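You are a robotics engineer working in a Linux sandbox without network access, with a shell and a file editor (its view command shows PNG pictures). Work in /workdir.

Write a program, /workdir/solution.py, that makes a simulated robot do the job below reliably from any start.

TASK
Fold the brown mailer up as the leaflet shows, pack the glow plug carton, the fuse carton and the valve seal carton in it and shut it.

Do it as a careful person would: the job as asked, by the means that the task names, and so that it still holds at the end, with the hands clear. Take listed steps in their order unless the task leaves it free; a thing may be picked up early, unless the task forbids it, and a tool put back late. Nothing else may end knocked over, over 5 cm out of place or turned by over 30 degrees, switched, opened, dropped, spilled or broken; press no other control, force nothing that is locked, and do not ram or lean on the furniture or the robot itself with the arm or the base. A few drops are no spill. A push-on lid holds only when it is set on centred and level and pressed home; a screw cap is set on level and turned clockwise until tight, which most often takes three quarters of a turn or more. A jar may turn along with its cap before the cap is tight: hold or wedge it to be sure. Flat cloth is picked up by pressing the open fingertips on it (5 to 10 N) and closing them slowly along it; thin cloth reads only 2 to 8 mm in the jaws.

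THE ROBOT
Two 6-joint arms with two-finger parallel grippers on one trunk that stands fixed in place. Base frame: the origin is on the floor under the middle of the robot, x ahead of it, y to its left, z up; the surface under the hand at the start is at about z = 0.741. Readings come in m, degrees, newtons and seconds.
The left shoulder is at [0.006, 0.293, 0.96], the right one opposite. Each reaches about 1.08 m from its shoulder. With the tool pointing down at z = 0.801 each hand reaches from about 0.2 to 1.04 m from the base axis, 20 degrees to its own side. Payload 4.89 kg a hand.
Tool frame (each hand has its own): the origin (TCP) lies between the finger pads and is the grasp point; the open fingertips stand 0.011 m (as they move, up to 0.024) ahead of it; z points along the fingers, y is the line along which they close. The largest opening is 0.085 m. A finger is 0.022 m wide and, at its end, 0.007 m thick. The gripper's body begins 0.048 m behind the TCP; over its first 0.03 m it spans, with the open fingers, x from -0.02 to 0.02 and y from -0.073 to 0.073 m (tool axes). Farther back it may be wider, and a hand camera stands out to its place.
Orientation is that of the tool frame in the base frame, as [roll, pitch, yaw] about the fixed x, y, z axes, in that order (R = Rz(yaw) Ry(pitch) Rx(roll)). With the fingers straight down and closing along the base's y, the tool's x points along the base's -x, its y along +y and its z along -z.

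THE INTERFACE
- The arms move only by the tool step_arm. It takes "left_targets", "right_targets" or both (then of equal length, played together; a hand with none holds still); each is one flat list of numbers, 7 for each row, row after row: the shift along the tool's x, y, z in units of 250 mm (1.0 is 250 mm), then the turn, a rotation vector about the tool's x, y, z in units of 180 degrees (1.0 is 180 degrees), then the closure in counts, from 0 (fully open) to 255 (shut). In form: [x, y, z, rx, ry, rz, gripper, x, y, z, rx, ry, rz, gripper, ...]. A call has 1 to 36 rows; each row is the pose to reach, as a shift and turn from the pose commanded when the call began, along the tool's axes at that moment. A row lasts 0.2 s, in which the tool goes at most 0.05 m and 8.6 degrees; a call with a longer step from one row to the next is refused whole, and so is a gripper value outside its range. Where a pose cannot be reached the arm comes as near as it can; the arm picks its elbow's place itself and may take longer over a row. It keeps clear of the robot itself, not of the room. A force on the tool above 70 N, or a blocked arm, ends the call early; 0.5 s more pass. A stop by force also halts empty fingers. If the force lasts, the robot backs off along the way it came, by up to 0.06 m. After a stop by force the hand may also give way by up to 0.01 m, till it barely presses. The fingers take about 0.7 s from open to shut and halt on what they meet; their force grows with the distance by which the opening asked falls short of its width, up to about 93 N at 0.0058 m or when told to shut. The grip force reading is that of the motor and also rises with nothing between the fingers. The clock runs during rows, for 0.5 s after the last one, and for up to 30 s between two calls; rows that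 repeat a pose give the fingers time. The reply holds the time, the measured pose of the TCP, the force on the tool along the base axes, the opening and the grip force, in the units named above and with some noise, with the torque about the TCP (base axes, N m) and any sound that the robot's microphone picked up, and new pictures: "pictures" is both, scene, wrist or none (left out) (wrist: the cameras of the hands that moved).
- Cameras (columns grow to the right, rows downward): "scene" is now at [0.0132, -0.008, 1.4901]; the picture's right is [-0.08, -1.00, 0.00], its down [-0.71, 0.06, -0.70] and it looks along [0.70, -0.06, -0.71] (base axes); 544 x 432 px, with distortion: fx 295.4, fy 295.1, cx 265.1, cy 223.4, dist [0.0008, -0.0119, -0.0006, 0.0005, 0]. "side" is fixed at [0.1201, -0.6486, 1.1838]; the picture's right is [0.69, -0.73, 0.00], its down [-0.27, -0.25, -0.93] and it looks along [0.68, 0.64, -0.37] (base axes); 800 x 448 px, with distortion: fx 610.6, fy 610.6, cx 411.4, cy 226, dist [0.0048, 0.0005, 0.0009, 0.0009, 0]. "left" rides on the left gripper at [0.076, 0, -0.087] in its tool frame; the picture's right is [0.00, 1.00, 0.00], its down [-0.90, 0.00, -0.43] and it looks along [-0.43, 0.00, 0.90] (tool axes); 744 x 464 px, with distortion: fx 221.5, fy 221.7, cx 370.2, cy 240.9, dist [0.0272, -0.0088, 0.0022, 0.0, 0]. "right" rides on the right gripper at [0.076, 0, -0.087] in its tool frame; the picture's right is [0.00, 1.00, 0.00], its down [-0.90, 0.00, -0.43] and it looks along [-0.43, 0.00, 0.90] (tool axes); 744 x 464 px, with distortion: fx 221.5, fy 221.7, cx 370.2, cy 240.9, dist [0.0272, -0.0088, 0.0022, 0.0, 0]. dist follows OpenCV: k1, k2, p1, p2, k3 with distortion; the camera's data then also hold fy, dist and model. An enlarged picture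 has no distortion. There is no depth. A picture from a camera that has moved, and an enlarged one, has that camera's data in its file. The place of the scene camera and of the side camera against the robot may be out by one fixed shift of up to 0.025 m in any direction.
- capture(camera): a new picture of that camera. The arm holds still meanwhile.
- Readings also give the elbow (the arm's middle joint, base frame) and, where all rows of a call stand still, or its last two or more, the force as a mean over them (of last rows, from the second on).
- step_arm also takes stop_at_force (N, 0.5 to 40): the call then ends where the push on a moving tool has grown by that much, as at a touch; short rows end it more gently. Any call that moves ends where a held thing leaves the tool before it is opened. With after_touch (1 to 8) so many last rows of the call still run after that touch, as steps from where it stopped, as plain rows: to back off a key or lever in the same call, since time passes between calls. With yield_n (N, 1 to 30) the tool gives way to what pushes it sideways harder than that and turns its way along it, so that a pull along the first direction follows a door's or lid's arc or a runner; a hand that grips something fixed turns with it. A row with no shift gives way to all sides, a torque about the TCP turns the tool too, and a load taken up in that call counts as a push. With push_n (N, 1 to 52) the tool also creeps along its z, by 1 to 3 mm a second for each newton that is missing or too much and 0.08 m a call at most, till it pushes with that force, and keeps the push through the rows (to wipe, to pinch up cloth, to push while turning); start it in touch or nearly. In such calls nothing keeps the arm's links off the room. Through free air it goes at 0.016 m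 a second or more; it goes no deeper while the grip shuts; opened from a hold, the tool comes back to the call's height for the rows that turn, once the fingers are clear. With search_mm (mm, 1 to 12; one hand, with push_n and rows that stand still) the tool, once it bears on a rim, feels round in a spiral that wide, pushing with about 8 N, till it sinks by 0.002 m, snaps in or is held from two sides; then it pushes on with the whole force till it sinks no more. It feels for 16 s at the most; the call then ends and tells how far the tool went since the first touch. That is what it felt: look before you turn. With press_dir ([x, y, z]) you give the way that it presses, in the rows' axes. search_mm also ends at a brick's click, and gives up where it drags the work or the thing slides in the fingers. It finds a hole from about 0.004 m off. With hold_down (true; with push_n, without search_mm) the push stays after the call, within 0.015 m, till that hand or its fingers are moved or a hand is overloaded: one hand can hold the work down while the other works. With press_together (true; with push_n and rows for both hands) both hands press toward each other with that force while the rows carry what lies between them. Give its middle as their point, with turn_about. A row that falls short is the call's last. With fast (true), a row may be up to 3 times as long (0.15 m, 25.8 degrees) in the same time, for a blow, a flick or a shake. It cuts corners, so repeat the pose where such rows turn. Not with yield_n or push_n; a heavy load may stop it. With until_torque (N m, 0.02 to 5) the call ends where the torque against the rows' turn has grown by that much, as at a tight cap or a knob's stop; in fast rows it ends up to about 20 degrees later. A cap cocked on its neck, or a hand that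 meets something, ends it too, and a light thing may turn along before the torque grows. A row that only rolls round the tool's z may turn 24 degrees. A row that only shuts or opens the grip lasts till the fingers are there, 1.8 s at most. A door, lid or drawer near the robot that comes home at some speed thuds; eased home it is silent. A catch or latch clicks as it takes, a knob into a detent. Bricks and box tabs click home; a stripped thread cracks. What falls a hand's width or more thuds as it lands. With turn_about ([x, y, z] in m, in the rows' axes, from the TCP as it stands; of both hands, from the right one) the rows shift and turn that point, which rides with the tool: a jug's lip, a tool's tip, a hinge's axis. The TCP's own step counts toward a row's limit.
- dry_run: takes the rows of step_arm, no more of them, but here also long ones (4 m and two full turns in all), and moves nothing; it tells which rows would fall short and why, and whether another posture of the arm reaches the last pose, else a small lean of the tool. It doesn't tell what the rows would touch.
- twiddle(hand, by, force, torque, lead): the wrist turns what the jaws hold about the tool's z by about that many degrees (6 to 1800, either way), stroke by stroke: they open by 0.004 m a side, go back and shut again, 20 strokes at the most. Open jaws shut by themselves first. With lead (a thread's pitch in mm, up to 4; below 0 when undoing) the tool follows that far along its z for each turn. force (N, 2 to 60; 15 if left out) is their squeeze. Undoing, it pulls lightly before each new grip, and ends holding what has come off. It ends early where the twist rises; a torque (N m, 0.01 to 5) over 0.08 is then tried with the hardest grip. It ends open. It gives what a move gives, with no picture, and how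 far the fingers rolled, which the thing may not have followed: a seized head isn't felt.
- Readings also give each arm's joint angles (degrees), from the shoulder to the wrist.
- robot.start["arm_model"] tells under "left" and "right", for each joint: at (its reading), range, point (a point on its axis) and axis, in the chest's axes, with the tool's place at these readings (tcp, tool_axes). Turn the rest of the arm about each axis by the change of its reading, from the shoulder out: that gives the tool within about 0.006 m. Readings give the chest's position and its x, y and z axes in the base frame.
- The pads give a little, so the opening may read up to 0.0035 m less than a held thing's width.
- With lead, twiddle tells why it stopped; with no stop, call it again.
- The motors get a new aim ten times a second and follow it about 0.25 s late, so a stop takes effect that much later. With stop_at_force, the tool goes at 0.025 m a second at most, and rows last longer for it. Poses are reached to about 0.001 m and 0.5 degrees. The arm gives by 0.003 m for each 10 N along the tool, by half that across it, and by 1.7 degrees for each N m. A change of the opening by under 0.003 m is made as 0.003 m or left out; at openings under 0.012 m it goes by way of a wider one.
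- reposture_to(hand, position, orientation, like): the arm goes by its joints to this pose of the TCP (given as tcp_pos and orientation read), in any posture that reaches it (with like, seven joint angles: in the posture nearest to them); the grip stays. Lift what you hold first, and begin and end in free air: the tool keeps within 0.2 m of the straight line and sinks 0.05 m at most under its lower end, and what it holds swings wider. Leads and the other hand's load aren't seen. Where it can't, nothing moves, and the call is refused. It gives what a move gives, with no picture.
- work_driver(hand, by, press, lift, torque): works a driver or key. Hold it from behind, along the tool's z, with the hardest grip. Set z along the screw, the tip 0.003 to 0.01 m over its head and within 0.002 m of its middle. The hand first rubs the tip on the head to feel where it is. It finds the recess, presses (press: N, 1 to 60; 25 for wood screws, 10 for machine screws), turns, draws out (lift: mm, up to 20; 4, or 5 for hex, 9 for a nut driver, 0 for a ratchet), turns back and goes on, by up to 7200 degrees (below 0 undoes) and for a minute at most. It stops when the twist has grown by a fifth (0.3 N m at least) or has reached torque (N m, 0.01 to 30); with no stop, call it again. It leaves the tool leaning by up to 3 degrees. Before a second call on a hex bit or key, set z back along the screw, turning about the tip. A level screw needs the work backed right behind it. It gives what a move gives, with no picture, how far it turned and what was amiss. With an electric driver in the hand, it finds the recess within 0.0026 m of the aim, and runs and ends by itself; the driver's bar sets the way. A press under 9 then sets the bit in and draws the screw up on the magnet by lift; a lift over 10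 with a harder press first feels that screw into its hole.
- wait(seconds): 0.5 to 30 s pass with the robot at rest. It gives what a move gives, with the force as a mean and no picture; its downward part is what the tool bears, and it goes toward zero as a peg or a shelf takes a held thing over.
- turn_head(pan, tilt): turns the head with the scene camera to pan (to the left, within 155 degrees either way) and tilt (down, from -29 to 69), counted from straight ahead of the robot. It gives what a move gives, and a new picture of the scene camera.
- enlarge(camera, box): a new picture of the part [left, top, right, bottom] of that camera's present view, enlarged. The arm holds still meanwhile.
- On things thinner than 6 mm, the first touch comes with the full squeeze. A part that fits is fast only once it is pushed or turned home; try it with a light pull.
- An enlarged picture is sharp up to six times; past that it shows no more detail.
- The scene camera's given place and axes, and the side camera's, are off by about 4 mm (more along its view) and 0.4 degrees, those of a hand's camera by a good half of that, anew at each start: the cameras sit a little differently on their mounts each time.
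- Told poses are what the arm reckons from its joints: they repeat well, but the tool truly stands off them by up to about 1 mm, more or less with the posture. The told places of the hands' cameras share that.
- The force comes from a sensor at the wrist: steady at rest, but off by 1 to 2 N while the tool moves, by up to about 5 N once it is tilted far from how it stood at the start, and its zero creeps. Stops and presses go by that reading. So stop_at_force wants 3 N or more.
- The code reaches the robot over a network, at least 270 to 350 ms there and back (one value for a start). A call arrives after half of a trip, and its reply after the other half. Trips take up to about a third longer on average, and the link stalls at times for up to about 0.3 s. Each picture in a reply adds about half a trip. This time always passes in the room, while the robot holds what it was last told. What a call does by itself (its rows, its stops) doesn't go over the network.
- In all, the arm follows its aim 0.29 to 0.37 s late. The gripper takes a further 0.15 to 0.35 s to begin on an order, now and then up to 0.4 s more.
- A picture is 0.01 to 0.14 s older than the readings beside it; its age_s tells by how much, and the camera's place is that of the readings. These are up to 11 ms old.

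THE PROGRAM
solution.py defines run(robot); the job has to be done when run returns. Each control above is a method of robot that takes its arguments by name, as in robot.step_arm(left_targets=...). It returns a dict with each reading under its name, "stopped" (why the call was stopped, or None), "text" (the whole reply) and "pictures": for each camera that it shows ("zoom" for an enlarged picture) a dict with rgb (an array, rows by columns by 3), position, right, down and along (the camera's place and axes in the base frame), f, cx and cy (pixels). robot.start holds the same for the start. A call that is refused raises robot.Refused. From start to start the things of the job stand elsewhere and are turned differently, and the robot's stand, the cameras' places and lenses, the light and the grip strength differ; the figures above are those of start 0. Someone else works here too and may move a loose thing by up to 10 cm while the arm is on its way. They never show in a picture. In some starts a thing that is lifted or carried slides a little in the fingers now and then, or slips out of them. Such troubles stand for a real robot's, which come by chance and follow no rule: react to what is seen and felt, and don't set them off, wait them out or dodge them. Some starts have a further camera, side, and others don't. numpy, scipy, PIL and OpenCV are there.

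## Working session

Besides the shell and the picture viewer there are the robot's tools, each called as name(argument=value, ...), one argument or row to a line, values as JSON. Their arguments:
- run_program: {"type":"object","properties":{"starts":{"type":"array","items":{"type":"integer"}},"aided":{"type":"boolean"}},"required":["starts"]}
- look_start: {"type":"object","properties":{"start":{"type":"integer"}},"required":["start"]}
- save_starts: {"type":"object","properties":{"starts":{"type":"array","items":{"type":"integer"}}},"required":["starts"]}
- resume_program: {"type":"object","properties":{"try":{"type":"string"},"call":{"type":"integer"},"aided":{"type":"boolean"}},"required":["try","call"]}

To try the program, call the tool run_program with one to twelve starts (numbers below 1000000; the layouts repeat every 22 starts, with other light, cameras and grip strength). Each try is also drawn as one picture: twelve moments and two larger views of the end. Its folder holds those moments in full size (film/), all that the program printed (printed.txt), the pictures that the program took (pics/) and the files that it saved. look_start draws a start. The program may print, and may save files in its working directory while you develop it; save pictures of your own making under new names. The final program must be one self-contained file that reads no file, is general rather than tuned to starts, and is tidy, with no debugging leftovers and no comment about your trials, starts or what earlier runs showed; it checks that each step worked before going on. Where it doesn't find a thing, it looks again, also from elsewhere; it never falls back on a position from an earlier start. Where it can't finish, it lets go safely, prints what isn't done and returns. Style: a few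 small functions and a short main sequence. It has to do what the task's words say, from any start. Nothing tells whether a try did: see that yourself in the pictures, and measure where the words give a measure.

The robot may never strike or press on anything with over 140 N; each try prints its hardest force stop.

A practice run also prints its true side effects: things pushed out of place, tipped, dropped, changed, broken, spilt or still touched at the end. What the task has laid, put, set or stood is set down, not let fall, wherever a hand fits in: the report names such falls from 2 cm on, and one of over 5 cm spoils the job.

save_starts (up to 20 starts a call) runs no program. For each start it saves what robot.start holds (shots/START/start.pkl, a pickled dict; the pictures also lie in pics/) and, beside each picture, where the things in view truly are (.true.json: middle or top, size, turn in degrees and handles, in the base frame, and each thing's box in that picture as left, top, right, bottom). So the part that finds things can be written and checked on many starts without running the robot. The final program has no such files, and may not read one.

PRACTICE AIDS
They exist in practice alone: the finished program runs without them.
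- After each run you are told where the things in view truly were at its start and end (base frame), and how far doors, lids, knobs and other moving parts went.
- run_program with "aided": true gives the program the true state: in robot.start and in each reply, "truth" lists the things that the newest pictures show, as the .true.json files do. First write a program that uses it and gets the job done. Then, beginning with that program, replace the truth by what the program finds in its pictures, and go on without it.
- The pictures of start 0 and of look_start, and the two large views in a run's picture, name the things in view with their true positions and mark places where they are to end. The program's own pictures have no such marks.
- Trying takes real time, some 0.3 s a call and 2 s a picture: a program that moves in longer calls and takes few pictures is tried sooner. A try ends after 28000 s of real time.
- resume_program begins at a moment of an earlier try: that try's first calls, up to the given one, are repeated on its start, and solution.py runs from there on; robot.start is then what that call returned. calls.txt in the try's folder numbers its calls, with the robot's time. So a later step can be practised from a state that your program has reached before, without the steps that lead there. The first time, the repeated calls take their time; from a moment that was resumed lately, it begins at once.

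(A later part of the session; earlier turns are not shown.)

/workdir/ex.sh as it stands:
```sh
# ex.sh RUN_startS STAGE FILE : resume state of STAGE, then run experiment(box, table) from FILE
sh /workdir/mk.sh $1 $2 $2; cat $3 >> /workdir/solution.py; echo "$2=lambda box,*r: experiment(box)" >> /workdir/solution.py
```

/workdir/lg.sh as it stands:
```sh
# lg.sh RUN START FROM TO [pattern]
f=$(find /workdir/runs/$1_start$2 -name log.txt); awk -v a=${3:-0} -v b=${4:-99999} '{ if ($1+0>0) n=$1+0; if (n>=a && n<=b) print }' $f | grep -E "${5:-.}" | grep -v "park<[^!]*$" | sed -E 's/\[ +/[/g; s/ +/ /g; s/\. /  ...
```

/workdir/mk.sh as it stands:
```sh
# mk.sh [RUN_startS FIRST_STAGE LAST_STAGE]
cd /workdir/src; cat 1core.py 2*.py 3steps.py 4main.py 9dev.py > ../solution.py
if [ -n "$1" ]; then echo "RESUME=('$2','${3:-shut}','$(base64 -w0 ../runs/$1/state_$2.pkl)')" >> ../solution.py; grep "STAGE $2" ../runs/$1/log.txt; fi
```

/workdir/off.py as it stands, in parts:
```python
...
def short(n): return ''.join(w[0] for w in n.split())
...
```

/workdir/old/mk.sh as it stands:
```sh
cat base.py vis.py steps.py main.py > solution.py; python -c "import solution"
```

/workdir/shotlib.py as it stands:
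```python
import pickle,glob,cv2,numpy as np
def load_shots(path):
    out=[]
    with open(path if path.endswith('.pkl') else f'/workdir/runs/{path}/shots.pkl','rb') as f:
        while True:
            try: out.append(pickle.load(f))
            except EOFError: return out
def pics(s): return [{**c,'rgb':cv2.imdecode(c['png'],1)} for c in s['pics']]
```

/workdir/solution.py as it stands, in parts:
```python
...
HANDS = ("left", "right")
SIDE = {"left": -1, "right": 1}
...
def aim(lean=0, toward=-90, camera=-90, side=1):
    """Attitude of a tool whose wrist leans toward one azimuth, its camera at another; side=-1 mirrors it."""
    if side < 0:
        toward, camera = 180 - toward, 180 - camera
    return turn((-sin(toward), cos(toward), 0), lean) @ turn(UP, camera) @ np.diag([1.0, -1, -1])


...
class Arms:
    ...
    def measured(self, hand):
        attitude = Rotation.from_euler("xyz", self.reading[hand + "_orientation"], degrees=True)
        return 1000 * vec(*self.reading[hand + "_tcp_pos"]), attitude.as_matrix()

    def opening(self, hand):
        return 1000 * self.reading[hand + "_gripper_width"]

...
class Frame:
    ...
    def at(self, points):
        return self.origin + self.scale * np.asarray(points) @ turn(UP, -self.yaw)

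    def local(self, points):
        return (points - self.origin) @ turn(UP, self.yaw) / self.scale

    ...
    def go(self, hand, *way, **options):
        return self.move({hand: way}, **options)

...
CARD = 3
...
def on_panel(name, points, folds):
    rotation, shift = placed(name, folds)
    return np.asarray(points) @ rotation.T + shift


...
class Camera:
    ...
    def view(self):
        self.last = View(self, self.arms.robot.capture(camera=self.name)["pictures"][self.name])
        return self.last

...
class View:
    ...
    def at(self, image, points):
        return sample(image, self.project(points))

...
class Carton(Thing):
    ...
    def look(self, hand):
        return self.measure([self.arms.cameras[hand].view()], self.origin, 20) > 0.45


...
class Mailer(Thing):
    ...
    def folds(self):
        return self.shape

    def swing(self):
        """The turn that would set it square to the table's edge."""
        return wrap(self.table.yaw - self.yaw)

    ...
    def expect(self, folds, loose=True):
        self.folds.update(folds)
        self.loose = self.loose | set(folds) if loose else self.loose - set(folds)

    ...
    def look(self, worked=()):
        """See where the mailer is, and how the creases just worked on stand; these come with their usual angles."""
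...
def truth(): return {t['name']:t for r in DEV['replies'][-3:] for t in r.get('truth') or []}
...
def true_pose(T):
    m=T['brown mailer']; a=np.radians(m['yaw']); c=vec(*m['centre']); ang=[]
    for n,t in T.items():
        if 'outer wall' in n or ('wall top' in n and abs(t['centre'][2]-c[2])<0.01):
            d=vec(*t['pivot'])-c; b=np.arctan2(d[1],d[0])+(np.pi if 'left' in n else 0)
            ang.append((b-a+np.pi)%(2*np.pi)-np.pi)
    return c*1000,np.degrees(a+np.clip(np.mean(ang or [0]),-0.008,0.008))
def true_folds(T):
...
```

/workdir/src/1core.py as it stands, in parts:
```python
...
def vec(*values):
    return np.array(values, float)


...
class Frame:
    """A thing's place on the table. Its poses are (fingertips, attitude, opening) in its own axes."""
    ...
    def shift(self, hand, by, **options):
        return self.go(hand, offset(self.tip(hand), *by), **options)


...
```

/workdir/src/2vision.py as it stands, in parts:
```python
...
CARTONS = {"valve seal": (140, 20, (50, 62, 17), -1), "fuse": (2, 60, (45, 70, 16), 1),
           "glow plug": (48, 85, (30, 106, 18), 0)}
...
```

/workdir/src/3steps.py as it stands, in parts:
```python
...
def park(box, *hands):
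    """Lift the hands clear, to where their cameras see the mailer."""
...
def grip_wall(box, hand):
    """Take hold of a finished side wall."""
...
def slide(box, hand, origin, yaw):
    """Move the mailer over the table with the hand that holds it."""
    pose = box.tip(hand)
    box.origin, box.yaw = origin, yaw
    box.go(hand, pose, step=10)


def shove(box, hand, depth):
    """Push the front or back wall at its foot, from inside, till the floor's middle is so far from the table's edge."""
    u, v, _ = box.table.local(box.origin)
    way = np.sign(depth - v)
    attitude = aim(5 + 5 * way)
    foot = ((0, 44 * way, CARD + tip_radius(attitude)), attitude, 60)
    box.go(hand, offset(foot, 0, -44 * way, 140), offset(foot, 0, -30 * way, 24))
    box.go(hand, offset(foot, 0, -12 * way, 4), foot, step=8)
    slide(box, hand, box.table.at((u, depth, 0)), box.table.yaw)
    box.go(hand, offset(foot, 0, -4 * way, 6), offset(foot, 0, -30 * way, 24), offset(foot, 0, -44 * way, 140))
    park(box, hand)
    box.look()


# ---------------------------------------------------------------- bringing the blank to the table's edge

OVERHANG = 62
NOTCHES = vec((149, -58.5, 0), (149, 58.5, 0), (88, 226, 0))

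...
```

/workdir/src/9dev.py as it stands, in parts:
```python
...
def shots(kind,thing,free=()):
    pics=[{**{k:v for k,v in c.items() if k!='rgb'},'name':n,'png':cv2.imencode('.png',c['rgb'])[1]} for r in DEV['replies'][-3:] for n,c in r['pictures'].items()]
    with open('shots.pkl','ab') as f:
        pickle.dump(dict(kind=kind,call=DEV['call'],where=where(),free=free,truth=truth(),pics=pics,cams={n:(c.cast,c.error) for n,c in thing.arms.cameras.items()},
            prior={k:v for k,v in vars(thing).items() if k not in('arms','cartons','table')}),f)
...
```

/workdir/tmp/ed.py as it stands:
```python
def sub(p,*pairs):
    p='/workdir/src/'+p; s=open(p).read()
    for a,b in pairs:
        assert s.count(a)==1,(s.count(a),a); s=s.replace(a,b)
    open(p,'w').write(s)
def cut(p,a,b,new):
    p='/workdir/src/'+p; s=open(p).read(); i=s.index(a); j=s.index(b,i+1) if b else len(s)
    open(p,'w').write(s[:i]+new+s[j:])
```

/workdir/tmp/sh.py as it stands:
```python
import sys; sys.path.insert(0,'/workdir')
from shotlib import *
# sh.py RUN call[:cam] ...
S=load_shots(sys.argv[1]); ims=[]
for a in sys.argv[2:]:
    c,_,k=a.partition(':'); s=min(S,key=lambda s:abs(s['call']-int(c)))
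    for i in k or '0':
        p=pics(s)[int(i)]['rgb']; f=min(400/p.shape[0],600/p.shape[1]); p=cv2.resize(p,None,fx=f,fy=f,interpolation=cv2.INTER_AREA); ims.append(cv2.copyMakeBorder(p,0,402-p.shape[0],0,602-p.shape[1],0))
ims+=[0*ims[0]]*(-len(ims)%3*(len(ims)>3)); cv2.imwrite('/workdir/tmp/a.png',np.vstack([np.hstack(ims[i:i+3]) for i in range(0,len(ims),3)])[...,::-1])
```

resume_program(
  try="069_start165",
  call=177,
  aided=true,
)

```text
start 165: the program ran to its end; ended at 391 s after 15 calls; force stops 0; side effects: post box front is still touched; picture: runs/070_start165/film.png
truly, at the start (base frame, m): brown mailer middle [0.723, 0.068, 0.749], turned -90.0 degrees; glow plug carton middle [0.931, 0.284, 0.757], turned 4.0 degrees; brown mailer inside top [0.727, 0.068, 0.75], turned -90.0 degrees; fuse carton middle [0.776, -0.338, 0.755], turned -60.0 degrees; valve seal carton middle [0.628, -0.256, 0.756], turned -49.0 degrees; brown mailer left inner wall middle [0.724, 0.276, 0.749], turned to 0.0 degrees (shut 90.0, open 0.0); brown mailer left front ear middle [0.634, 0.188, 0.749], turned to -0.0 degrees (shut 90.0, open 0.0); brown mailer left wall top middle [0.723, 0.239, 0.749], turned to 0.0 degrees (shut 90.0, open 0.0); brown mailer left outer wall middle [0.723, 0.201, 0.749], turned to -0.0 degrees (shut 90.0, open 0.0); brown mailer left back ear middle [0.813, 0.188, 0.749], turned to 0.0 degrees (shut 90.0, open 0.0); brown mailer front wall middle [0.632, 0.068, 0.749], turned to 0.0 degrees (shut 90.0, open 0.0); brown mailer right front ear middle [0.632, -0.052, 0.749], turned to -0.0 degrees (shut 90.0, open 0.0); brown mailer right inner wall middle [0.722, -0.14, 0.749], turned to 0.0 degrees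 (shut 90.0, open 0.0); brown mailer right wall top middle [0.722, -0.103, 0.749], turned to 0.0 degrees (shut 90.0, open 0.0); brown mailer right outer wall middle [0.722, -0.065, 0.749], turned to -0.0 degrees (shut 90.0, open 0.0); brown mailer left lid wing middle [0.903, 0.18, 0.749], turned to 0.0 degrees (shut 90.0, open 0.0)
truly, at the end (base frame, m): brown mailer middle [0.596, 0.075, 0.786], turned -90.0 degrees; glow plug carton middle [0.792, 0.398, 0.757], turned 0.0 degrees; brown mailer inside top [0.6, 0.075, 0.785], turned -90.0 degrees; fuse carton middle [0.776, -0.338, 0.755], turned -60.0 degrees; valve seal carton middle [0.628, -0.256, 0.756], turned -49.0 degrees; brown mailer back wall middle [0.673, 0.075, 0.752], turned to 47.7 degrees (shut 90.0, open 0.0); brown mailer lid middle [0.762, 0.076, 0.762], turned to -0.3 degrees (shut 90.0, open 0.0); brown mailer right back ear middle [0.669, -0.025, 0.777], turned to 78.3 degrees (shut 90.0, open 0.0); brown mailer left back ear middle [0.669, 0.174, 0.777], turned to 80.8 degrees (shut 90.0, open 0.0); brown mailer front wall middle [0.56, 0.075, 0.857], turned to 58.5 degrees (shut 90.0, open 0.0); brown mailer right outer wall middle [0.611, -0.05, 0.803], turned to 39.4 degrees (shut 90.0, open 0.0); brown mailer right lid wing middle [0.762, -0.037, 0.762], turned to 1.2 degrees (shut 90.0, open 0.0); brown mailer left outer wall middle [0.61, 0.201, 0.802], turned to 38.8 degrees (shut 90.0, open 0.0); brown mailer left lid wing middle [0.761, 0.188, 0.762], turned to 0.0 degrees (shut 90.0, open 0.0); brown mailer right front ear middle [0.584, -0.025, 0.852], turned to 77.5 degrees (shut 90.0, open 0.0); brown mailer left front ear middle [0.584, 0.176, 0.852], turned to 77.2 degrees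 (shut 90.0, open 0.0)
truly, parts that move: brown mailer left inner wall turns from 90 (shut) to 0 (open) degrees: 0 at the start, 0 to 0.7 on the way, 0.7 at the end; brown mailer left front ear turns from 90 (shut) to 0 (open) degrees: -0 at the start, -0.6 to 150.4 on the way, 77.2 at the end; brown mailer left wall top turns from 90 (shut) to 0 (open) degrees: 0 at the start, 0 to 1 on the way, 0.9 at the end; brown mailer left outer wall turns from 90 (shut) to 0 (open) degrees: -0 at the start, -0 to 87.3 on the way, 38.8 at the end; brown mailer left back ear turns from 90 (shut) to 0 (open) degrees: 0 at the start, -24.5 to 150 on the way, 80.8 at the end; brown mailer front wall turns from 90 (shut) to 0 (open) degrees: 0 at the start, -3.8 to 134.5 on the way, 58.5 at the end; brown mailer right front ear turns from 90 (shut) to 0 (open) degrees: -0 at the start, -0.6 to 149.7 on the way, 77.5 at the end; brown mailer right inner wall turns from 90 (shut) to 0 (open) degrees: 0 at the start, 0 to 0.3 on the way, 0.3 at the end
a {'lfe': array([-119.,  -55.,   33.])} [-271.7  -50.5  221.1] [0.3 0.1 1. ]
b {'bw': array([-24.,  74.,   2.]), 'fw': array([-24., -39.,   2.]), 'lfe': array([-119.,  -55.,   33.]), 'l': array([-24., 104.,  64.])} [ 0.  14.  28.9] [0.3 1.  1.4]
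c {'bw': array([-24.,  74.,   2.]), 'l': array([-24., 104.,  64.]), 'fw': array([-24., -39.,   2.]), 'lfe': array([-119.,  -55.,   33.])} [ 0.  44.   4.9] [0.7 0.8 1.3]
d {'bw': array([-24., 103.,   2.]), 'l': array([-24., 172.,   2.]), 'fw': array([-24.,  15.,  74.]), 'lfe': array([-119.,   21.,  109.])} [ 0.  44.   4.9] [-1.3  0.3  2.2]
e {'bw': array([-25.,  90.,   2.]), 'l': array([-25., 159.,   4.]), 'fw': array([-24.,   9.,  80.]), 'lfe': array([-119.,   17.,  115.])} [ 0.  40.  10.9] [1.2 1.3 0.4]
f {'bw': array([-25.,  67.,   2.]), 'l': array([-25., 135.,   9.]), 'fw': array([-25., -18.,  76.]), 'lfe': array([-120.,  -12.,  111.])} [ 0.  14.  28.9] [1.1 0.7 0.7]
None 121 [0. 0. 0.] fw=63 bw=64 l=-1 tf=0 lfe=77 lbe=81 low=40 lwt=1 liw=1 llw=0 rfe=78 rbe=0 row=41 rwt=1 riw=0 rlw=1
```

```bash
cd /workdir && cat tmp/ed.py; python3 - <<'EOF'
import sys; sys.path.insert(0,'tmp')
from ed import *
cut('3steps.py','def shove(box, hand, depth):','# ---------------------------------------------------------------- bringing the blank','''def shove(box, hand, depth):
    """Slide the mailer by its front wall, lifted over the table's edge, till the floor's middle is so far in."""
    def pinch(angle, opening, out=0):
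        spot = on_panel("front wall", (0, -95 - out, CARD / 2), {"front wall": angle})
        return spot, aim(90 - angle, -90, 0, SIDE[hand]), opening

    rest = box.folds["front wall"]
    box.go(hand, pinch(rest, 40, 150), pinch(rest, 40, 50))
    box.go(hand, pinch(rest, 40), step=15)
    box.go(hand, pinch(rest + 8, 20), *[pinch(rest + 8, 1)] * 5, pinch(rest + 8, 1, 3))
    slide(box, hand, box.table.at((box.table.local(box.origin)[0], depth, 0)), box.table.yaw)
    box.go(hand, pinch(rest + 8, 1), *[pinch(rest + 4, 8)] * 4, *[pinch(rest, 40)] * 3)
    box.go(hand, pinch(rest, 40, 50), step=15)
    park(box, hand)
    box.look()


''')
EOF
cat > tmp/rs.py <<'EOF'
def resync(box):
    A=box.arms; A.reading=A.robot.start; A.goal={h:(*A.measured(h),np.clip(A.opening(h),0,85)) for h in HANDS}
    for c in A.cameras.values(): c.view()
    T=truth(); box.origin[:2]=true_pose(T)[0][:2]; box.yaw=true_pose(T)[1]; box.expect({k:v for k,v in true_folds(T).items() if abs(v)>10})
EOF
cat tmp/rs.py > tmp/e1.py; cat >> tmp/e1.py <<'EOF'
def experiment(box):
    resync(box); box.expect({'right back ear':78}); box.look()
    for hand,depth in (('left',95),('right',10),('left',95)):
        shove(box,hand,depth); print(box.table.local(box.origin),box.swing())
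EOF
sed -i 's/^echo "$2=lambda.*//' ex.sh; echo "sed -i 's/assert abs(robot.start.get(.clock.,0)[^;]*; //' /workdir/solution.py" >> ex.sh; sh ex.sh 069_start165 prepare_sides tmp/e1.py; grep -n "def shove" -A22 src/3steps.py | tail -8
```

```text
def sub(p,*pairs):
    p='/workdir/src/'+p; s=open(p).read()
    for a,b in pairs:
        assert s.count(a)==1,(s.count(a),a); s=s.replace(a,b)
    open(p,'w').write(s)
def cut(p,a,b,new):
    p='/workdir/src/'+p; s=open(p).read(); i=s.index(a); j=s.index(b,i+1) if b else len(s)
    open(p,'w').write(s[:i]+new+s[j:])
106 ==== STAGE prepare_sides
197 ==== STAGE prepare_sides
95-
96-
97-# ---------------------------------------------------------------- bringing the blank to the table's edge
98-
99-OVERHANG = 62
100-NOTCHES = vec((149, -58.5, 0), (149, 58.5, 0), (88, 226, 0))
101-
102-
```

resume_program(
  try="069_start165",
  call=177,
  aided=true,
)

```text
start 165: the program ran to its end; ended at 444 s after 36 calls; force stops 0; side effects: none; picture: runs/071_start165/film.png
truly, at the start (base frame, m): brown mailer middle [0.723, 0.068, 0.749], turned -90.0 degrees; glow plug carton middle [0.931, 0.284, 0.757], turned 4.0 degrees; brown mailer inside top [0.727, 0.068, 0.75], turned -90.0 degrees; fuse carton middle [0.776, -0.338, 0.755], turned -60.0 degrees; valve seal carton middle [0.628, -0.256, 0.756], turned -49.0 degrees; brown mailer left inner wall middle [0.724, 0.276, 0.749], turned to 0.0 degrees (shut 90.0, open 0.0); brown mailer left front ear middle [0.634, 0.188, 0.749], turned to -0.0 degrees (shut 90.0, open 0.0); brown mailer left wall top middle [0.723, 0.239, 0.749], turned to 0.0 degrees (shut 90.0, open 0.0); brown mailer left outer wall middle [0.723, 0.201, 0.749],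 turned to -0.0 degrees (shut 90.0, open 0.0); brown mailer left back ear middle [0.813, 0.188, 0.749], turned to 0.0 degrees (shut 90.0, open 0.0); brown mailer front wall middle [0.632, 0.068, 0.749], turned to 0.0 degrees (shut 90.0, open 0.0); brown mailer right front ear middle [0.632, -0.052, 0.749], turned to -0.0 degrees (shut 90.0, open 0.0); brown mailer right inner wall middle [0.722, -0.14, 0.749], turned to 0.0 degrees (shut 90.0, open 0.0); brown mailer right wall top middle [0.722, -0.103, 0.749], turned to 0.0 degrees (shut 90.0, open 0.0); brown mailer right outer wall middle [0.722, -0.065, 0.749], turned to -0.0 degrees (shut 90.0, open 0.0); brown mailer left lid wing middle [0.903, 0.18, 0.749], turned to 0.0 degrees (shut 90.0, open 0.0)
truly, at the end (base frame, m): brown mailer middle [0.667, 0.074, 0.749], turned -90.0 degrees; glow plug carton middle [0.792, 0.398, 0.757], turned 0.0 degrees; brown mailer inside top [0.671, 0.074, 0.75], turned -90.0 degrees; fuse carton middle [0.776, -0.338, 0.755], turned -60.0 degrees; valve seal carton middle [0.628, -0.256, 0.756], turned -49.0 degrees; brown mailer left inner wall middle [0.667, 0.259, 0.817], turned to 0.7 degrees (shut 90.0, open 0.0); brown mailer left wall top middle [0.667, 0.23, 0.793], turned to 0.9 degrees (shut 90.0, open 0.0); brown mailer right inner wall middle [0.666, -0.109, 0.818], turned to 0.3 degrees (shut 90.0, open 0.0); brown mailer left front ear middle [0.621, 0.175, 0.789], turned to 77.3 degrees (shut 90.0, open 0.0); brown mailer right wall top middle [0.667, -0.081, 0.794], turned to 0.9 degrees (shut 90.0, open 0.0); brown mailer left outer wall middle [0.667, 0.2, 0.77], turned to 37.8 degrees (shut 90.0, open 0.0); brown mailer left lid wing middle [0.784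, 0.187, 0.857], turned to 0.0 degrees (shut 90.0, open 0.0); brown mailer right front ear middle [0.621, -0.026, 0.789], turned to 77.6 degrees (shut 90.0, open 0.0); brown mailer left back ear middle [0.718, 0.173, 0.79], turned to 80.8 degrees (shut 90.0, open 0.0); brown mailer right outer wall middle [0.667, -0.051, 0.77], turned to 38.5 degrees (shut 90.0, open 0.0); brown mailer right back ear middle [0.718, -0.026, 0.79], turned to 78.4 degrees (shut 90.0, open 0.0)
truly, parts that move: brown mailer left inner wall turns from 90 (shut) to 0 (open) degrees: 0 at the start, 0 to 0.7 on the way, 0.7 at the end; brown mailer left front ear turns from 90 (shut) to 0 (open) degrees: -0 at the start, -0 to 77.4 on the way, 77.3 at the end; brown mailer left wall top turns from 90 (shut) to 0 (open) degrees: 0 at the start, 0 to 0.9 on the way, 0.9 at the end; brown mailer left outer wall turns from 90 (shut) to 0 (open) degrees: -0 at the start, -0 to 40.5 on the way, 37.8 at the end; brown mailer left back ear turns from 90 (shut) to 0 (open) degrees: 0 at the start, 0 to 81 on the way, 80.8 at the end; brown mailer front wall turns from 90 (shut) to 0 (open) degrees: 0 at the start, 0 to 71.4 on the way, 68.9 at the end; brown mailer right front ear turns from 90 (shut) to 0 (open) degrees: -0 at the start, -0 to 77.7 on the way, 77.6 at the end; brown mailer right inner wall turns from 90 (shut) to 0 (open) degrees: 0 at the start, 0 to 0.3 on the way, 0.3 at the end
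[-24.2  93.7   0. ] -0.0833185793895268
[-24.7  10.3   0. ] -0.061877086877473175
[-24.5  94.6   0. ] 0.08593188523951767
None 142 [0. 0. 0.] fw=68 bw=59 l=1 tf=0 lfe=77 lbe=80 low=38 lwt=0 liw=0 llw=0 rfe=79 rbe=78 row=38 rwt=0 riw=0 rlw=0
```

```bash
cd /workdir && sh lg.sh 071 165
```

```text
112 LOOK experiment<persist q0.50 moved [-0.7 1.2] -0.0 err [-0.7 1.2 -0 ]
113 383s shove<experiment | l [0.9 -100.3 79.3] F[-1 0 2] w41.2 g0
114 384s shove<experiment | l [0.9 -75.5 36.3] F[0 0 2] w41.2 g0
115 388s shove<experiment | l [0.6 -71.4 41.1] F[0 1 1] w2.8 g52
116 390s slide<shove | l [0.9 -71.8 40.7] F[0 0 1] w2.8 g53
117 393s shove<experiment | l [0.8 -75.6 35.2] F[-1 0 2] w40.0 g0
118 395s shove<experiment | l [0.8 -100.4 78.9] F[0 1 2] w40.0 g0
122 LOOK shove<experiment q0.54 moved [0.5 -1.3] 0.1 err [-0.2 -0.6 0.1] fw=65/66 bw=60/62
123 405s shove<experiment | r [-0.2 -93.6 81.7] F[-1 1 1] w39.6 g0
124 407s shove<experiment | r [-0.1 -73 35.6] F[0 1 1] w39.6 g0
125 410s shove<experiment | r [-0.4 -68.3 41.2] F[0 1 0] w2.8 g52
126 412s slide<shove | r [-0.2 -68 41 ] F[-1 1 0] w2.8 g53
127 415s shove<experiment | r [-0.7 -72.6 36.1] F[-1 1 1] w40.0 g0
128 417s shove<experiment | r [0.2 -93.7 81.5] F[-1 1 0] w40.0 g0
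132 LOOK shove<experiment q0.48 moved [-0.5 0.3] 0.1 err [-0.7 1.1 0.1]
133 427s shove<experiment | l [0.7 -91.2 83.8] F[-1 0 2] w40.0 g0
134 429s shove<experiment | l [0.6 -71.5 37.2] F[-1 1 2] w40.0 g0
135 432s shove<experiment | l [1.1 -67.1 42.2] F[0 1 1] w2.8 g53
136 434s slide<shove | l [0.9 -67.1 42.2] F[-1 0 1] w2.8 g53
137 437s shove<experiment | l [0.7 -71.6 37.2] F[-1 1 2] w40.0 g0
138 439s shove<experiment | l [0.2 -91 83.5] F[-1 1 1] w40.0 g0
142 LOOK shove<experiment q0.53 moved [0.2 -0.4] -0.1 err [-0.5 -0.6 -0.1]
```

```bash
cd /workdir && python3 - <<'EOF'
import sys; sys.path.insert(0,'tmp')
from ed import *
sub('3steps.py',('''    rest = box.folds["front wall"]
''','''    rest = box.folds["front wall"]
    held = max(rest + 3, 68)
'''),('pinch(rest + 8, 20), *[pinch(rest + 8, 1)] * 5, pinch(rest + 8, 1, 3)','pinch(held, 20), *[pinch(held, 1)] * 5, pinch(held, 1, 3)'),
('pinch(rest + 8, 1), *[pinch(rest + 4, 8)] * 4','pinch(held, 1), *[pinch(held, 8)] * 4'))
EOF
grep -n STAGE runs/069_start159/log.txt; cat runs/069_start159/printed.txt; sh lg.sh 069 159 200 999 "LOOK|STOP|carton|latch|shut_lid|fold_wing" 170 | tail -100
```

```text
14:26 ==== STAGE clear_way
61:69 ==== STAGE raise_walls
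101:114 ==== STAGE prepare_sides
168:196 ==== STAGE close_sides
239:278 ==== STAGE pack
353:395 ==== STAGE fold_lid_flaps
396:453 ==== STAGE shut
shut 476 [1.5 2.  0.6] tf=104
202 LOOK close_right_side<close_sides q0.47 moved [0.2 0.2] -0.0 err [-0.2 1.1 0 ] bw=76/77 lbe=82/84 row=32/nan
207 466s latch_side<close_side | r [96.5 14.6 24.3] F[3 1 -1] w9.2 g24
208 468s latch_side<close_side | r [97 15.2 25 ] F[3 -1 0] w13.6 g13
209 471s latch_side<close_side | r [97.7 15.7 20.1] F[7 -2 15] w12.0 g8
210 472s latch_side<close_side | r [97.5 16.2 17.9] F[9 -1 17] w12.0 g8
211 474s latch_side<close_side | r [97.7 16.2 17.4] F[7 -2 21] w11.6 g8
212 475s latch_side<close_side | r [98 15.9 16.7] F[7 -3 27] w11.2 g8
213 476s latch_side<close_side | r [98.1 15.9 16.3] F[10 -4 33] w10.8 g7
214 478s latch_side<close_side | r [97.8 15.9 15.8] F[10 -5 38] w11.2 g8
215 479s latch_side<close_side | r [97.8 15.8 15.4] F[8 -4 44] w11.2 g7
216 480s latch_side<close_side | r [97.9 16 15.1] F[8 -5 49] w11.2 g8
217 482s latch_side<close_side | r [97.9 15.8 15.3] F[5 -3 4] w10.8 g7
218 485s latch_side<close_side | r [96.7 15.9 22.4] F[3 1 -1] w9.6 g26
219 487s latch_side<close_side | r [96 16.3 23.7] F[1 0 -1] w10.4 g2
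220 489s latch_side<close_side | r [95.5 16.1 16.7] F[4 -3 8] w10.0 g2
221 491s latch_side<close_side | r [95.7 15.9 15.8] F[2 -3 13] w10.0 g2
222 492s latch_side<close_side | r [95.7 15.9 15.4] F[2 -4 18] w10.0 g3
223 493s latch_side<close_side | r [95.6 16.2 14.7] F[2 -4 24] w10.0 g4
224 495s latch_side<close_side | r [95.6 16 14.2] F[3 -5 29] w10.0 g3 !! heard: click, click
225 496s latch_side<close_side | r [95.7 15.8 14.4] F[0 0 2] w9.6 g3 !! STOP stopped in row 1 (right hand): the held thing left the tool; the commanded pose is now the me
226 498s latch_side<close_side | l [-95.8 -0.2 60.2] F[0 -1 8] w42.8 g0 | r [95.7 15.8 14.5] F[0 3 0] w9.6 g2
227 500s latch_side<close_side | r [95.3 15.2 28.7] F[0 0 -1] w23.6 g0
228 502s latch_side<close_side | r [95.5 14.5 89.3] F[0 -1 -1] w23.6 g0
232 LOOK close_side<close_right_side q0.45 moved [-0.3 -0.6] 0.1 err [-1.5 0.5 -0.3] row=88/nan
237 LOOK close_right_side<close_sides q0.54 moved [0.5 0.4] -0.4 err [0 -0.1 -0.1]
243 LOOK close_left_side<close_sides q0.52 moved [1.9 -0.2] 0.2 err [0.9 0.7 -0 ]
248 541s latch_side<close_side | l [-93.3 14.3 24.8] F[8 0 2] w21.6 g21
249 543s latch_side<close_side | l [-93 14.3 24.8] F[3 0 1] w19.2 g22
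250 545s latch_side<close_side | l [-93.2 14.3 24.3] F[6 -4 26] w18.8 g20
251 547s latch_side<close_side | l [-93.4 14.4 24.1] F[3 -4 31] w18.4 g19
252 548s latch_side<close_side | l [-93.5 14.4 23.9] F[2 -6 36] w18.4 g19
253 550s latch_side<close_side | l [-93.3 14.8 22.7] F[2 -6 40] w18.4 g20
254 551s latch_side<close_side | l [-93 15.4 20.2] F[2 -6 40] w18.4 g20
255 552s latch_side<close_side | l [-93 15.8 18.2] F[5 -5 41] w18.4 g20
256 554s latch_side<close_side | l [-93.1 15.5 16.6] F[4 -4 44] w18.4 g20
257 555s latch_side<close_side | l [-93.2 15.5 16.3] F[3 -4 48] w18.4 g19
258 557s latch_side<close_side | l [-93.5 15.4 16.1] F[6 2 3] w17.6 g17
259 560s latch_side<close_side | l [-96 15.7 21.6] F[-1 1 -3] w9.6 g23
260 562s latch_side<close_side | l [-96 16.2 22 ] F[2 1 1] w10.4 g1
261 564s latch_side<close_side | l [-95.8 15 14.7] F[1 -1 10] w10.0 g1 !! heard: click, click
262 566s latch_side<close_side | l [-95.6 15 14.3] F[1 -1 14] w10.0 g1
263 567s latch_side<close_side | l [-95.6 14.7 13.8] F[0 -2 19] w10.4 g2
264 568s latch_side<close_side | l [-95.4 14.7 13.4] F[0 -2 24] w10.4 g1
265 570s latch_side<close_side | l [-95.9 14.7 14.1] F[2 2 2] w10.0 g0
266 572s latch_side<close_side | l [-95.7 15 28.4] F[2 0 0] w24.0 g0
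267 574s latch_side<close_side | l [-96 14.9 88.7] F[2 0 1] w24.0 g0
271 LOOK close_side<close_left_side q0.50 moved [-0.2 0.6] -0.4 err [0.6 0.3 -0.3] low=88/nan
278 LOOK close_left_side<close_sides q0.51 moved [-1.3 -0.2] -0.0 err [-0.7 0.1 0 ]
279 590s look_for_cartons<pack | l [-264.9 -131.7 331.2] F[1 0 1] w85.2 g0 | r [134.2 -126.6 331 ] F[0 0 -1] w85.2 g0
282 LOOK look_for_cartons<pack q0.55 moved [1 0.6] 0.2 err [0.3 0.7 0.5]
 carton valve seal [401 273] -56 [47.1 60.3 16.5] q0.48 err [1.3 -4.1 0.9 0.1 2.3 -0.5]
 carton fuse [331 131] 0 [45.7 69.9 16.7] q0.62 err [-2.7 -1.4 -0.1 0.7 -0.1 -0.3]
 carton glow plug [-363 95] -55 [30 104.8 18.5] q0.59 err [2.4 0.3 -0.1 -0 0.8 0.5]
 carton valve seal [400 271] -57 [48.1 59.7 16.8] q0.64 err [0.6 -2 -0.2 1.1 1.7 -0.2]
306 LOOK put_in<handle q0.51 moved [-0.4 -0.3] -0.1 err [-0.1 0.4 0.4]
314 660s look_for_cartons<handle | l [-265.9 -131.8 331.2] F[2 0 0] w85.2 g0 | r [133.5 -125.7 330.3] F[0 0 -1] w85.2 g0
317 LOOK look_for_cartons<handle q0.56 moved [0.3 0.3] 0.2 err [0.2 0.7 0.6]
 carton valve seal area in box 523
 carton fuse [332 131] 0 [45.8 69.8 16.5] q0.62 err [-2.7 -1.3 -0.1 0.8 -0.2 -0.5]
 carton glow plug [-363 96] -55 [29.8 104.7 18.2] q0.61 err [1.6 0.3 0.1 -0.2 0.7 0.2]
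 carton fuse [329 132] 0 [46.1 72.2 16.2] q0.76 err [0.2 -2.8 0.2 1.1 2.2 -0.8]
343 LOOK put_in<handle q0.53 moved [-0.1 -0.5] -0.2 err [0.1 0.2 0.4]
351 730s look_for_cartons<handle | l [-266.1 -131.6 331.2] F[2 0 0] w85.2 g0 | r [133.7 -126.3 331.5] F[0 0 -1] w85.2 g0
354 LOOK look_for_cartons<handle q0.56 moved [-0.1 0.3] 0.0 err [0 0.5 0.4]
 carton fuse area in box 1377
 carton glow plug [-363 95] -55 [29.9 104.7 18.3] q0.61 err [1.9 0.3 -0.1 -0.1 0.7 0.3]
 carton glow plug [-362 95] -55 [29.8 104.2 17.9] q0.82 err [1.1 -0.3 0.3 -0.2 0.2 -0.1]
384 LOOK put_in<handle q0.44 moved [0.4 -0.4] 0.4 err [0.4 0.1 0.2]
388 796s set_down<put_in | l [-0.5 -14.6 30.6] F[1 -1 1] w29.6 g2 !! STOP stopped in row 10 (left hand): the force on the tool changed by ASKED; the commanded pose now li
392 805s look_for_cartons<handle | l [-267.6 -129.9 331.1] F[1 -1 0] w85.2 g0 | r [131.5 -127.3 331.3] F[0 -1 -1] w85.2 g0
395 LOOK look_for_cartons<handle q0.56 moved [-0.3 0.6] -0.4 err [0.2 0.7 0.4]
 carton glow plug [624 166] 0 [30 106.9 18 ] q0.25 err [-624.9 -183.1 89.1 0 2.9 -0 ]
 carton glow plug area in box 1887
402 LOOK fold_lid_flaps<persist q0.46 moved [-0.4 0.2] -0.4 err [-0.5 0.9 0.1] rwt=90/77 riw=90/103
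413 LOOK fold_tuck_flap<fold_lid_flaps q0.45 moved [0.9 -0.9] 0.2 err [0.4 1 -0.2] tf=57/55 rwt=90/77 riw=90/103
414 851s fold_wing<fold_lid_flaps | l [-195.1 117.5 139 ] F[1 -1 2] w62.4 g0
415 853s fold_wing<fold_lid_flaps | l [-125.1 117.3 108.7] F[0 0 1] w62.4 g0
416 860s fold_wing<fold_lid_flaps | l [-52 52.2 108.7] F[-1 -2 2] w10.4 g1
418 868s fold_wing<fold_lid_flaps | l [-125.4 25 118.3] F[1 -1 2] w78.4 g0
419 870s fold_wing<fold_lid_flaps | l [-165.1 25 158.7] F[1 -1 1] w78.4 g0
423 LOOK fold_wing<fold_lid_flaps q0.42 moved [0.1 -0.2] 0.0 err [0.5 0.9 -0.2] llw=95/nan rwt=90/77 riw=90/103
430 LOOK fold_lid_flaps<persist q0.51 moved [-1.1 -0.3] 0.2 err [-0.6 0.6 0 ] rwt=90/76 riw=90/103
436 LOOK fold_lid_flaps<persist q0.51 moved [-1.7 0.1] 0.2 err [-1.3 0.6 0.2] riw=90/103
437 898s fold_wing<fold_lid_flaps | l [-93.7 -20.1 43.2] F[1 -3 7] w9.6 g27 | r [195.5 117.2 138.1] F[-1 -1 -1] w63.2 g0
438 900s fold_wing<fold_lid_flaps | r [125.8 117.7 108.4] F[-1 -1 -1] w63.2 g0
439 907s fold_wing<fold_lid_flaps | r [51.7 51.9 108.5] F[0 -2 -1] w12.0 g1
441 916s fold_wing<fold_lid_flaps | r [125.4 25.9 119.1] F[-2 -1 -1] w78.8 g0
442 917s fold_wing<fold_lid_flaps | r [165.7 24.8 158.6] F[-2 -1 -1] w78.8 g0
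446 LOOK fold_wing<fold_lid_flaps q0.49 moved [0.6 -0.3] -0.2 err [-0.7 0.3 -0 ] riw=90/103 rlw=98/nan
453 LOOK fold_lid_flaps<persist q0.50 moved [0.6 -0.3] 0.0 err [-0 0.1 0.3] rwt=90/76 riw=90/103
461 LOOK shut<persist q0.47 moved [0.2 0.1] -0.0 err [0.1 0.2 -0 ] rwt=90/76 riw=90/103
462 949s shut_lid<shut | l [3.3 51.5 244.7] F[-1 -1 0] w70.0 g0 | r [90.9 19.2 74.6] F[-1 -6 19]
463 951s shut_lid<shut | l [3.3 50.7 185.5] F[-1 -1 2] w70.4 g2 | r [90.9 19.2 74.6] F[-1 -5 19]
464 953s shut_lid<shut | l [3 38.9 163.5] F[-1 -3 3] w40.4 g2 | r [91 19.3 74.6] F[-1 -5 19]
465 958s shut_lid<shut | l [2.9 -26.3 100.6] F[2 -3 7] w40.8 g2 | r [91.7 19.2 74.6] F[1 -5 19]
466 962s shut_lid<shut | l [3.6 -50 66.4] F[-1 -1 5] w56.0 g1 | r [91.4 19.2 74.5] F[-1 -5 18]
467 964s release<shut_lid | l [4.7 -49.7 93.8] F[0 0 0] w55.2 g0 | r [91.3 19.3 74.5] F[-1 -5 18]
471 LOOK shut_lid<shut q0.51 moved [0.1 0.2] 0.1 err [0.2 0.4 0 ] l=94/91 tf=104/88 rwt=90/77 riw=90/103 rlw=96/152
476 LOOK shut<persist q0.49 moved [-0.2 0 ] -0.2 err [-0 0.4 -0.2] rwt=90/77 riw=90/103 rlw=96/152
```

```bash
cd /workdir && sh lg.sh 069 159 334 402 "set_down|carry|slide|take|grip_wall" 190; python3 tmp/sh.py 069_start159 317:0 354:0 395:0 402:0 446:0 461:0
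```

```text
334 699s close_gently<take | r [329.6 132.4 5.1] F[0 0 -1] w46.4 g0
335 702s close_gently<take | r [329.6 132.4 5.4] F[0 0 -1] w48.4 g0
336 703s close_gently<take | r [329.6 132.5 4.9] F[0 0 -1] w45.2 g0
337 705s close_gently<take | r [329.6 132.4 5.2] F[0 0 -1] w47.2 g0
338 707s close_gently<take | r [329.6 132.5 4.9] F[0 0 -1] w45.2 g2
339 709s take<handle | r [329.8 132 34.4] F[0 0 -1] w45.2 g2
340 711s carry<put_in | r [240.8 -20.3 35.4] F[0 0 -1] w45.2 g2
344 714s carry<put_in | r [240.1 -20.2 97.5] F[-1 -1 -1] w45.2 g2
345 717s carry<put_in | r [26.2 3.6 96.4] F[0 0 -1] w45.2 g1
346 718s carry<set_down | r [38.3 3.4 39 ] F[0 -1 0] w45.2 g2
347 721s set_down<put_in | r [38.5 3.8 9.9] F[0 0 2] w45.2 g3
348 723s set_down<put_in | r [38.5 3.6 10.3] F[0 0 1] w52.0 g0
349 725s set_down<put_in | r [26.9 -18.4 91.3] F[0 -1 0] w52.0 g0
355 736s take<handle | l [-363.1 94.1 59.6] F[1 -1 1] w85.2 g0
357 739s take<handle | l [-362.5 93.7 27.1] F[0 -1 1] w50.4 g0
358 741s take<handle | l [-362.5 93.9 6 ] F[1 -1 1] w50.4 g0
359 744s take<handle | l [-361.9 94.2 5.2] F[0 0 1] w36.4 g0
360 746s close_gently<take | l [-362 94.2 5.4] F[1 0 1] w38.0 g0
361 747s close_gently<take | l [-361.9 94.2 5 ] F[0 -1 1] w34.8 g0
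362 749s close_gently<take | l [-361.9 94.2 5.2] F[0 -1 1] w36.8 g0
363 751s close_gently<take | l [-362 93.2 5 ] F[1 -1 0] w34.0 g0
364 753s close_gently<take | l [-362 93.5 5.2] F[1 -1 1] w36.0 g0
365 755s close_gently<take | l [-362 93.6 4.9] F[1 -1 1] w32.8 g0
366 757s close_gently<take | l [-362 93.5 5.1] F[1 -1 1] w34.0 g0
367 758s close_gently<take | l [-362 93.5 5.1] F[1 -1 1] w34.0 g0
368 760s close_gently<take | l [-362 93.5 5.1] F[1 -1 1] w34.8 g0
369 762s close_gently<take | l [-361.9 93.6 4.9] F[2 -1 1] w32.0 g0
370 764s close_gently<take | l [-362 93.5 5.1] F[1 -1 1] w34.0 g0
371 766s close_gently<take | l [-361.9 93.6 4.8] F[1 -1 1] w30.8 g0
372 768s close_gently<take | l [-361.9 93.6 4.9] F[1 -1 1] w32.0 g0
373 769s close_gently<take | l [-361.9 93.6 4.9] F[2 -1 1] w32.0 g0
374 772s close_gently<take | l [-362 93.6 4.9] F[1 -1 1] w32.8 g0
375 773s close_gently<take | l [-361.9 93.6 4.7] F[1 -1 1] w30.0 g0
376 776s close_gently<take | l [-361.9 93.6 4.9] F[1 -1 1] w32.0 g0
377 777s close_gently<take | l [-361.9 93.6 4.7] F[1 -1 1] w29.6 g1
378 779s close_gently<take | l [-361.9 93.6 4.8] F[1 -1 1] w31.6 g0
379 781s close_gently<take | l [-361.9 93.6 4.7] F[1 -1 1] w29.6 g3
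380 783s take<handle | l [-361.8 93.6 34.6] F[0 -1 -1] w29.6 g2
381 785s carry<put_in | l [-240.7 -20.9 35.8] F[0 -1 0] w29.6 g2
385 789s carry<put_in | l [-240 -20.1 97.3] F[0 -1 0] w29.6 g2
386 791s carry<put_in | l [-0.1 -14.2 97.4] F[0 -1 0] w29.6 g2
387 793s carry<set_down | l [-0.5 -14.1 52.9] F[0 -1 0] w29.6 g2
388 796s set_down<put_in | l [-0.5 -14.6 30.6] F[1 -1 1] w29.6 g2 !! STOP stopped in row 10 (left hand): the force on the tool changed by ASKED; the commanded pose now lies on the row's line
389 797s set_down<put_in | l [-0.7 -14.5 31.4] F[0 -1 1] w36.4 g0
390 799s set_down<put_in | l [-22.4 -14.1 113.4] F[0 -1 1] w36.4 g0
396 810s grip_wall<fold_lid_flaps | r [94.9 -40 87.8] F[0 0 -1] w30.0 g0
397 812s grip_wall<fold_lid_flaps | r [94.7 -19.8 44.8] F[0 0 0] w30.0 g0
398 815s grip_wall<fold_lid_flaps | r [94.4 -19.8 43.1] F[0 1 2] w9.6 g26
399 820s slide<fold_lid_flaps | r [95.1 -20 43 ] F[3 -2 6] w9.6 g26
```

View /workdir/tmp/a.png

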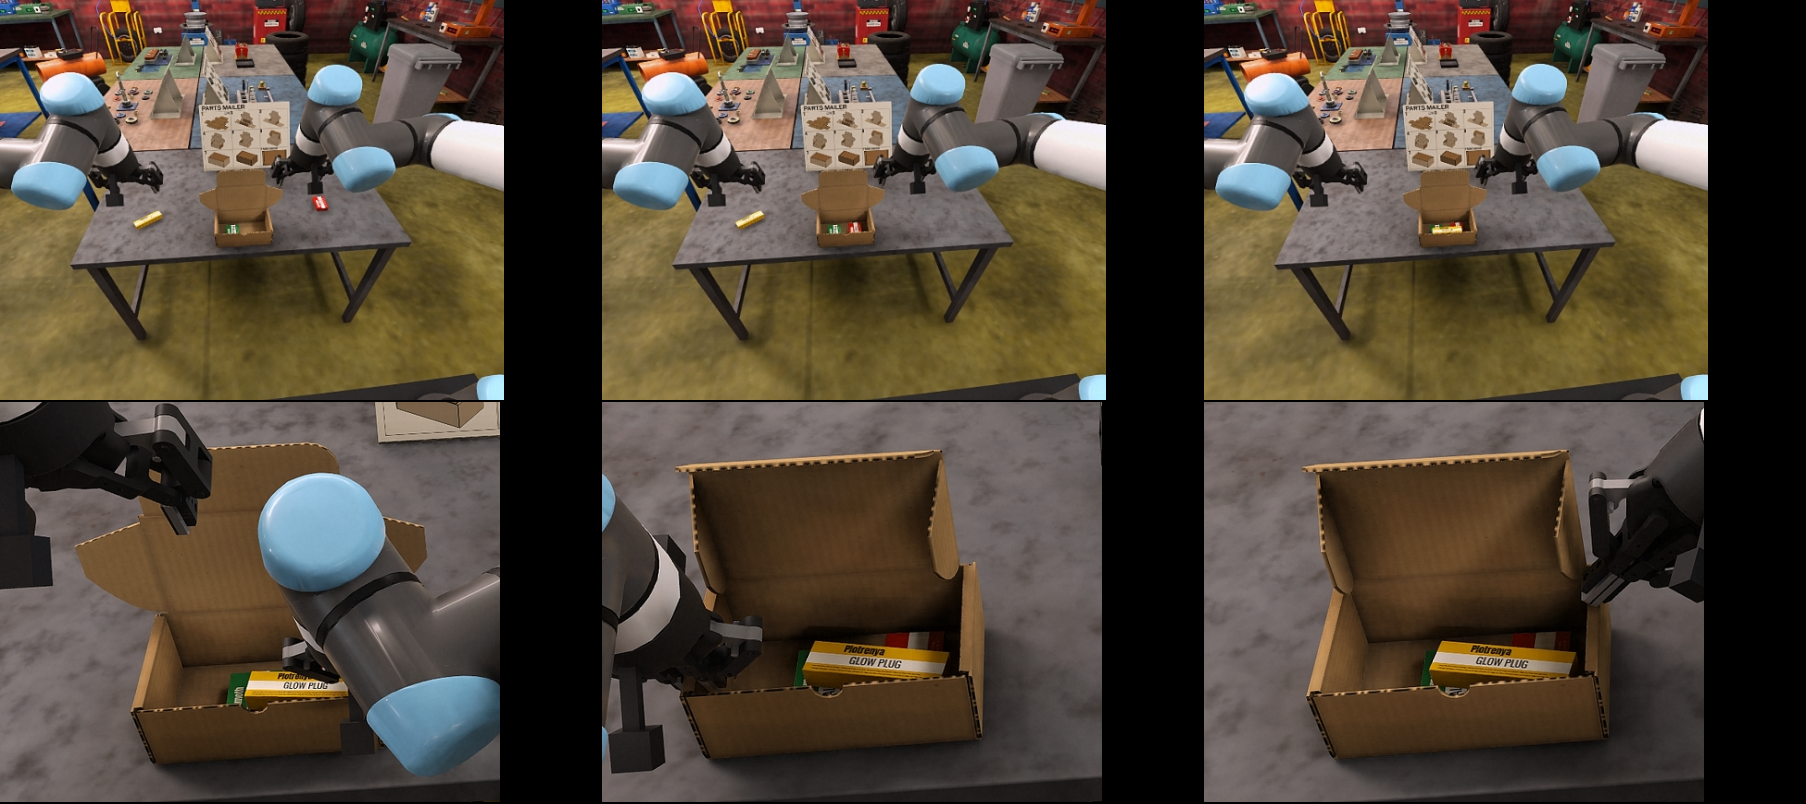

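```bash
cd /workdir && cat > tmp/cs.py <<'EOF'
import sys,glob,os; sys.path.insert(0,'/workdir')
from off import *
for d in sorted(glob.glob('/workdir/runs/'+sys.argv[1])):
    if not os.path.exists(d+'/state_shut.pkl') or not os.path.exists(d+'/shots.pkl'): continue
    S=load_shots(os.path.basename(d)); out={}; W={}
    for s in S:
        T=s['truth']
        for n,t in T.items():
            if 'wall top' in n or 'inner' in n: W[short(n[13:])]=round(t['now'])
        if 'brown mailer' not in T: continue
        F=Frame(None,*true_pose(T)); k='pack' if 'cartons' in s['where'] else 'lid' if 'lid' in s['where'] and 'shut' not in s['where'] else None
        if k:
            for n in CARTONS:
                if n+' carton' in T: out.setdefault(k,{})[n[0]]=F.local(vec(*T[n+' carton']['centre'])*1000)[:2].round().astype(int).tolist()
    print(os.path.basename(d),*out.get('pack',{}).values(),'->',*out.get('lid',{}).values(),dict(sorted(W.items())))
EOF
python3 tmp/cs.py '06*'
```

```text
060_start133 [-38, 3] [38, 0] [0, -12] -> [-38, 2] [38, 1] [0, -12] {'liw': 92, 'lwt': 88, 'riw': 94, 'rwt': 85}
060_start134 [-34, 3] [39, 1] [-6, -15] -> [-34, 0] [40, -2] [-6, -19] {'liw': 94, 'lwt': 85, 'riw': 94, 'rwt': 85}
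061_start135 [-35, 5] [39, 1] [-1, -14] -> [-33, 4] [40, 1] [-10, -13] {'liw': 89, 'lwt': 91, 'riw': 92, 'rwt': 88}
061_start138 [-37, 4] [39, 2] [0, -14] -> [-36, 3] [38, 1] [0, -15] {'liw': 88, 'lwt': 92, 'riw': 90, 'rwt': 89}
067_start136 [-33, 6] [38, 5] [-2, -12] -> [-32, 4] [40, 4] [-12, -11] {'liw': 94, 'lwt': 86, 'riw': 103, 'rwt': 76}
067_start139 [-35, 5] [39, 4] [-2, -14] -> [-34, 4] [39, 3] [-3, -14] {'liw': 94, 'lwt': 86, 'riw': 95, 'rwt': 84}
067_start146 [-36, 6] [40, 2] [0, -14] -> [-35, 4] [41, 1] [-4, -14] {'liw': 92, 'lwt': 87, 'riw': 96, 'rwt': 83}
069_start154 [-37, 4] [39, 4] [-1, -13] -> [-37, 3] [39, 4] [-4, -14] {'liw': 99, 'lwt': 80, 'riw': 96, 'rwt': 84}
069_start159 [-38, 1] [38, 2] [0, -15] -> [-15, -2] [47, 2] [25, -7] {'liw': 92, 'lwt': 87, 'riw': 103, 'rwt': 77}
069_start162 [-36, -2] [37, 2] [-1, -14] -> [-33, -3] [38, 0] [-3, -14] {'liw': 92, 'lwt': 88, 'riw': 95, 'rwt': 84}
069_start163 [-36, 5] [40, 4] [0, -13] -> [-36, 5] [41, 4] [-1, -13] {'liw': 94, 'lwt': 86, 'riw': 96, 'rwt': 83}
069_start164 [-34, 6] [38, 4] [-1, -13] -> [-31, 3] [39, 1] [0, -16] {'liw': 93, 'lwt': 86, 'riw': 94, 'rwt': 86}
069_start167 [-36, 2] [38, 4] [1, -12] -> [-33, 1] [37, 2] [4, -13] {'liw': 94, 'lwt': 85, 'riw': 96, 'rwt': 84}
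```

```bash
cd /workdir && cat > tmp/e2.py <<'EOF'
def where_c(box,tag):
    box.arms.cameras['scene'].view(); box.arms.cameras['right'].view(); T=truth(); F=Frame(None,*true_pose(T))
    print(tag,[F.local(vec(*T[n+' carton']['centre'])*1000).round() for n in CARTONS if n+' carton' in T],np.round(box.arms.reading['right_ft_force'],1),{short(n[13:]):round(t['centre'][2]*1000-box.origin[2]) for n,t in T.items() if 'wall top' in n})
def experiment(box):
    grip_wall(box, "right"); where_c(box,'gripped'); o,y=box.origin.copy(),box.yaw
    goal=box.table.at((box.table.origin[1] - 170, 100, 0))
    box.shift('right',(0,0,4),step=2); where_c(box,'lifted')
    slide(box, "right", goal, -90); where_c(box,'slid')
    slide(box, "right", o, y); where_c(box,'back')
    box.shift('right',(0,0,-4),step=2); where_c(box,'down')
    slide(box, "right", goal, -90); where_c(box,'slid')
    slide(box, "right", o, y); where_c(box,'back')
EOF
sh ex.sh 069_start159 fold_lid_flaps tmp/e2.py
```

```text
395 ==== STAGE fold_lid_flaps
```

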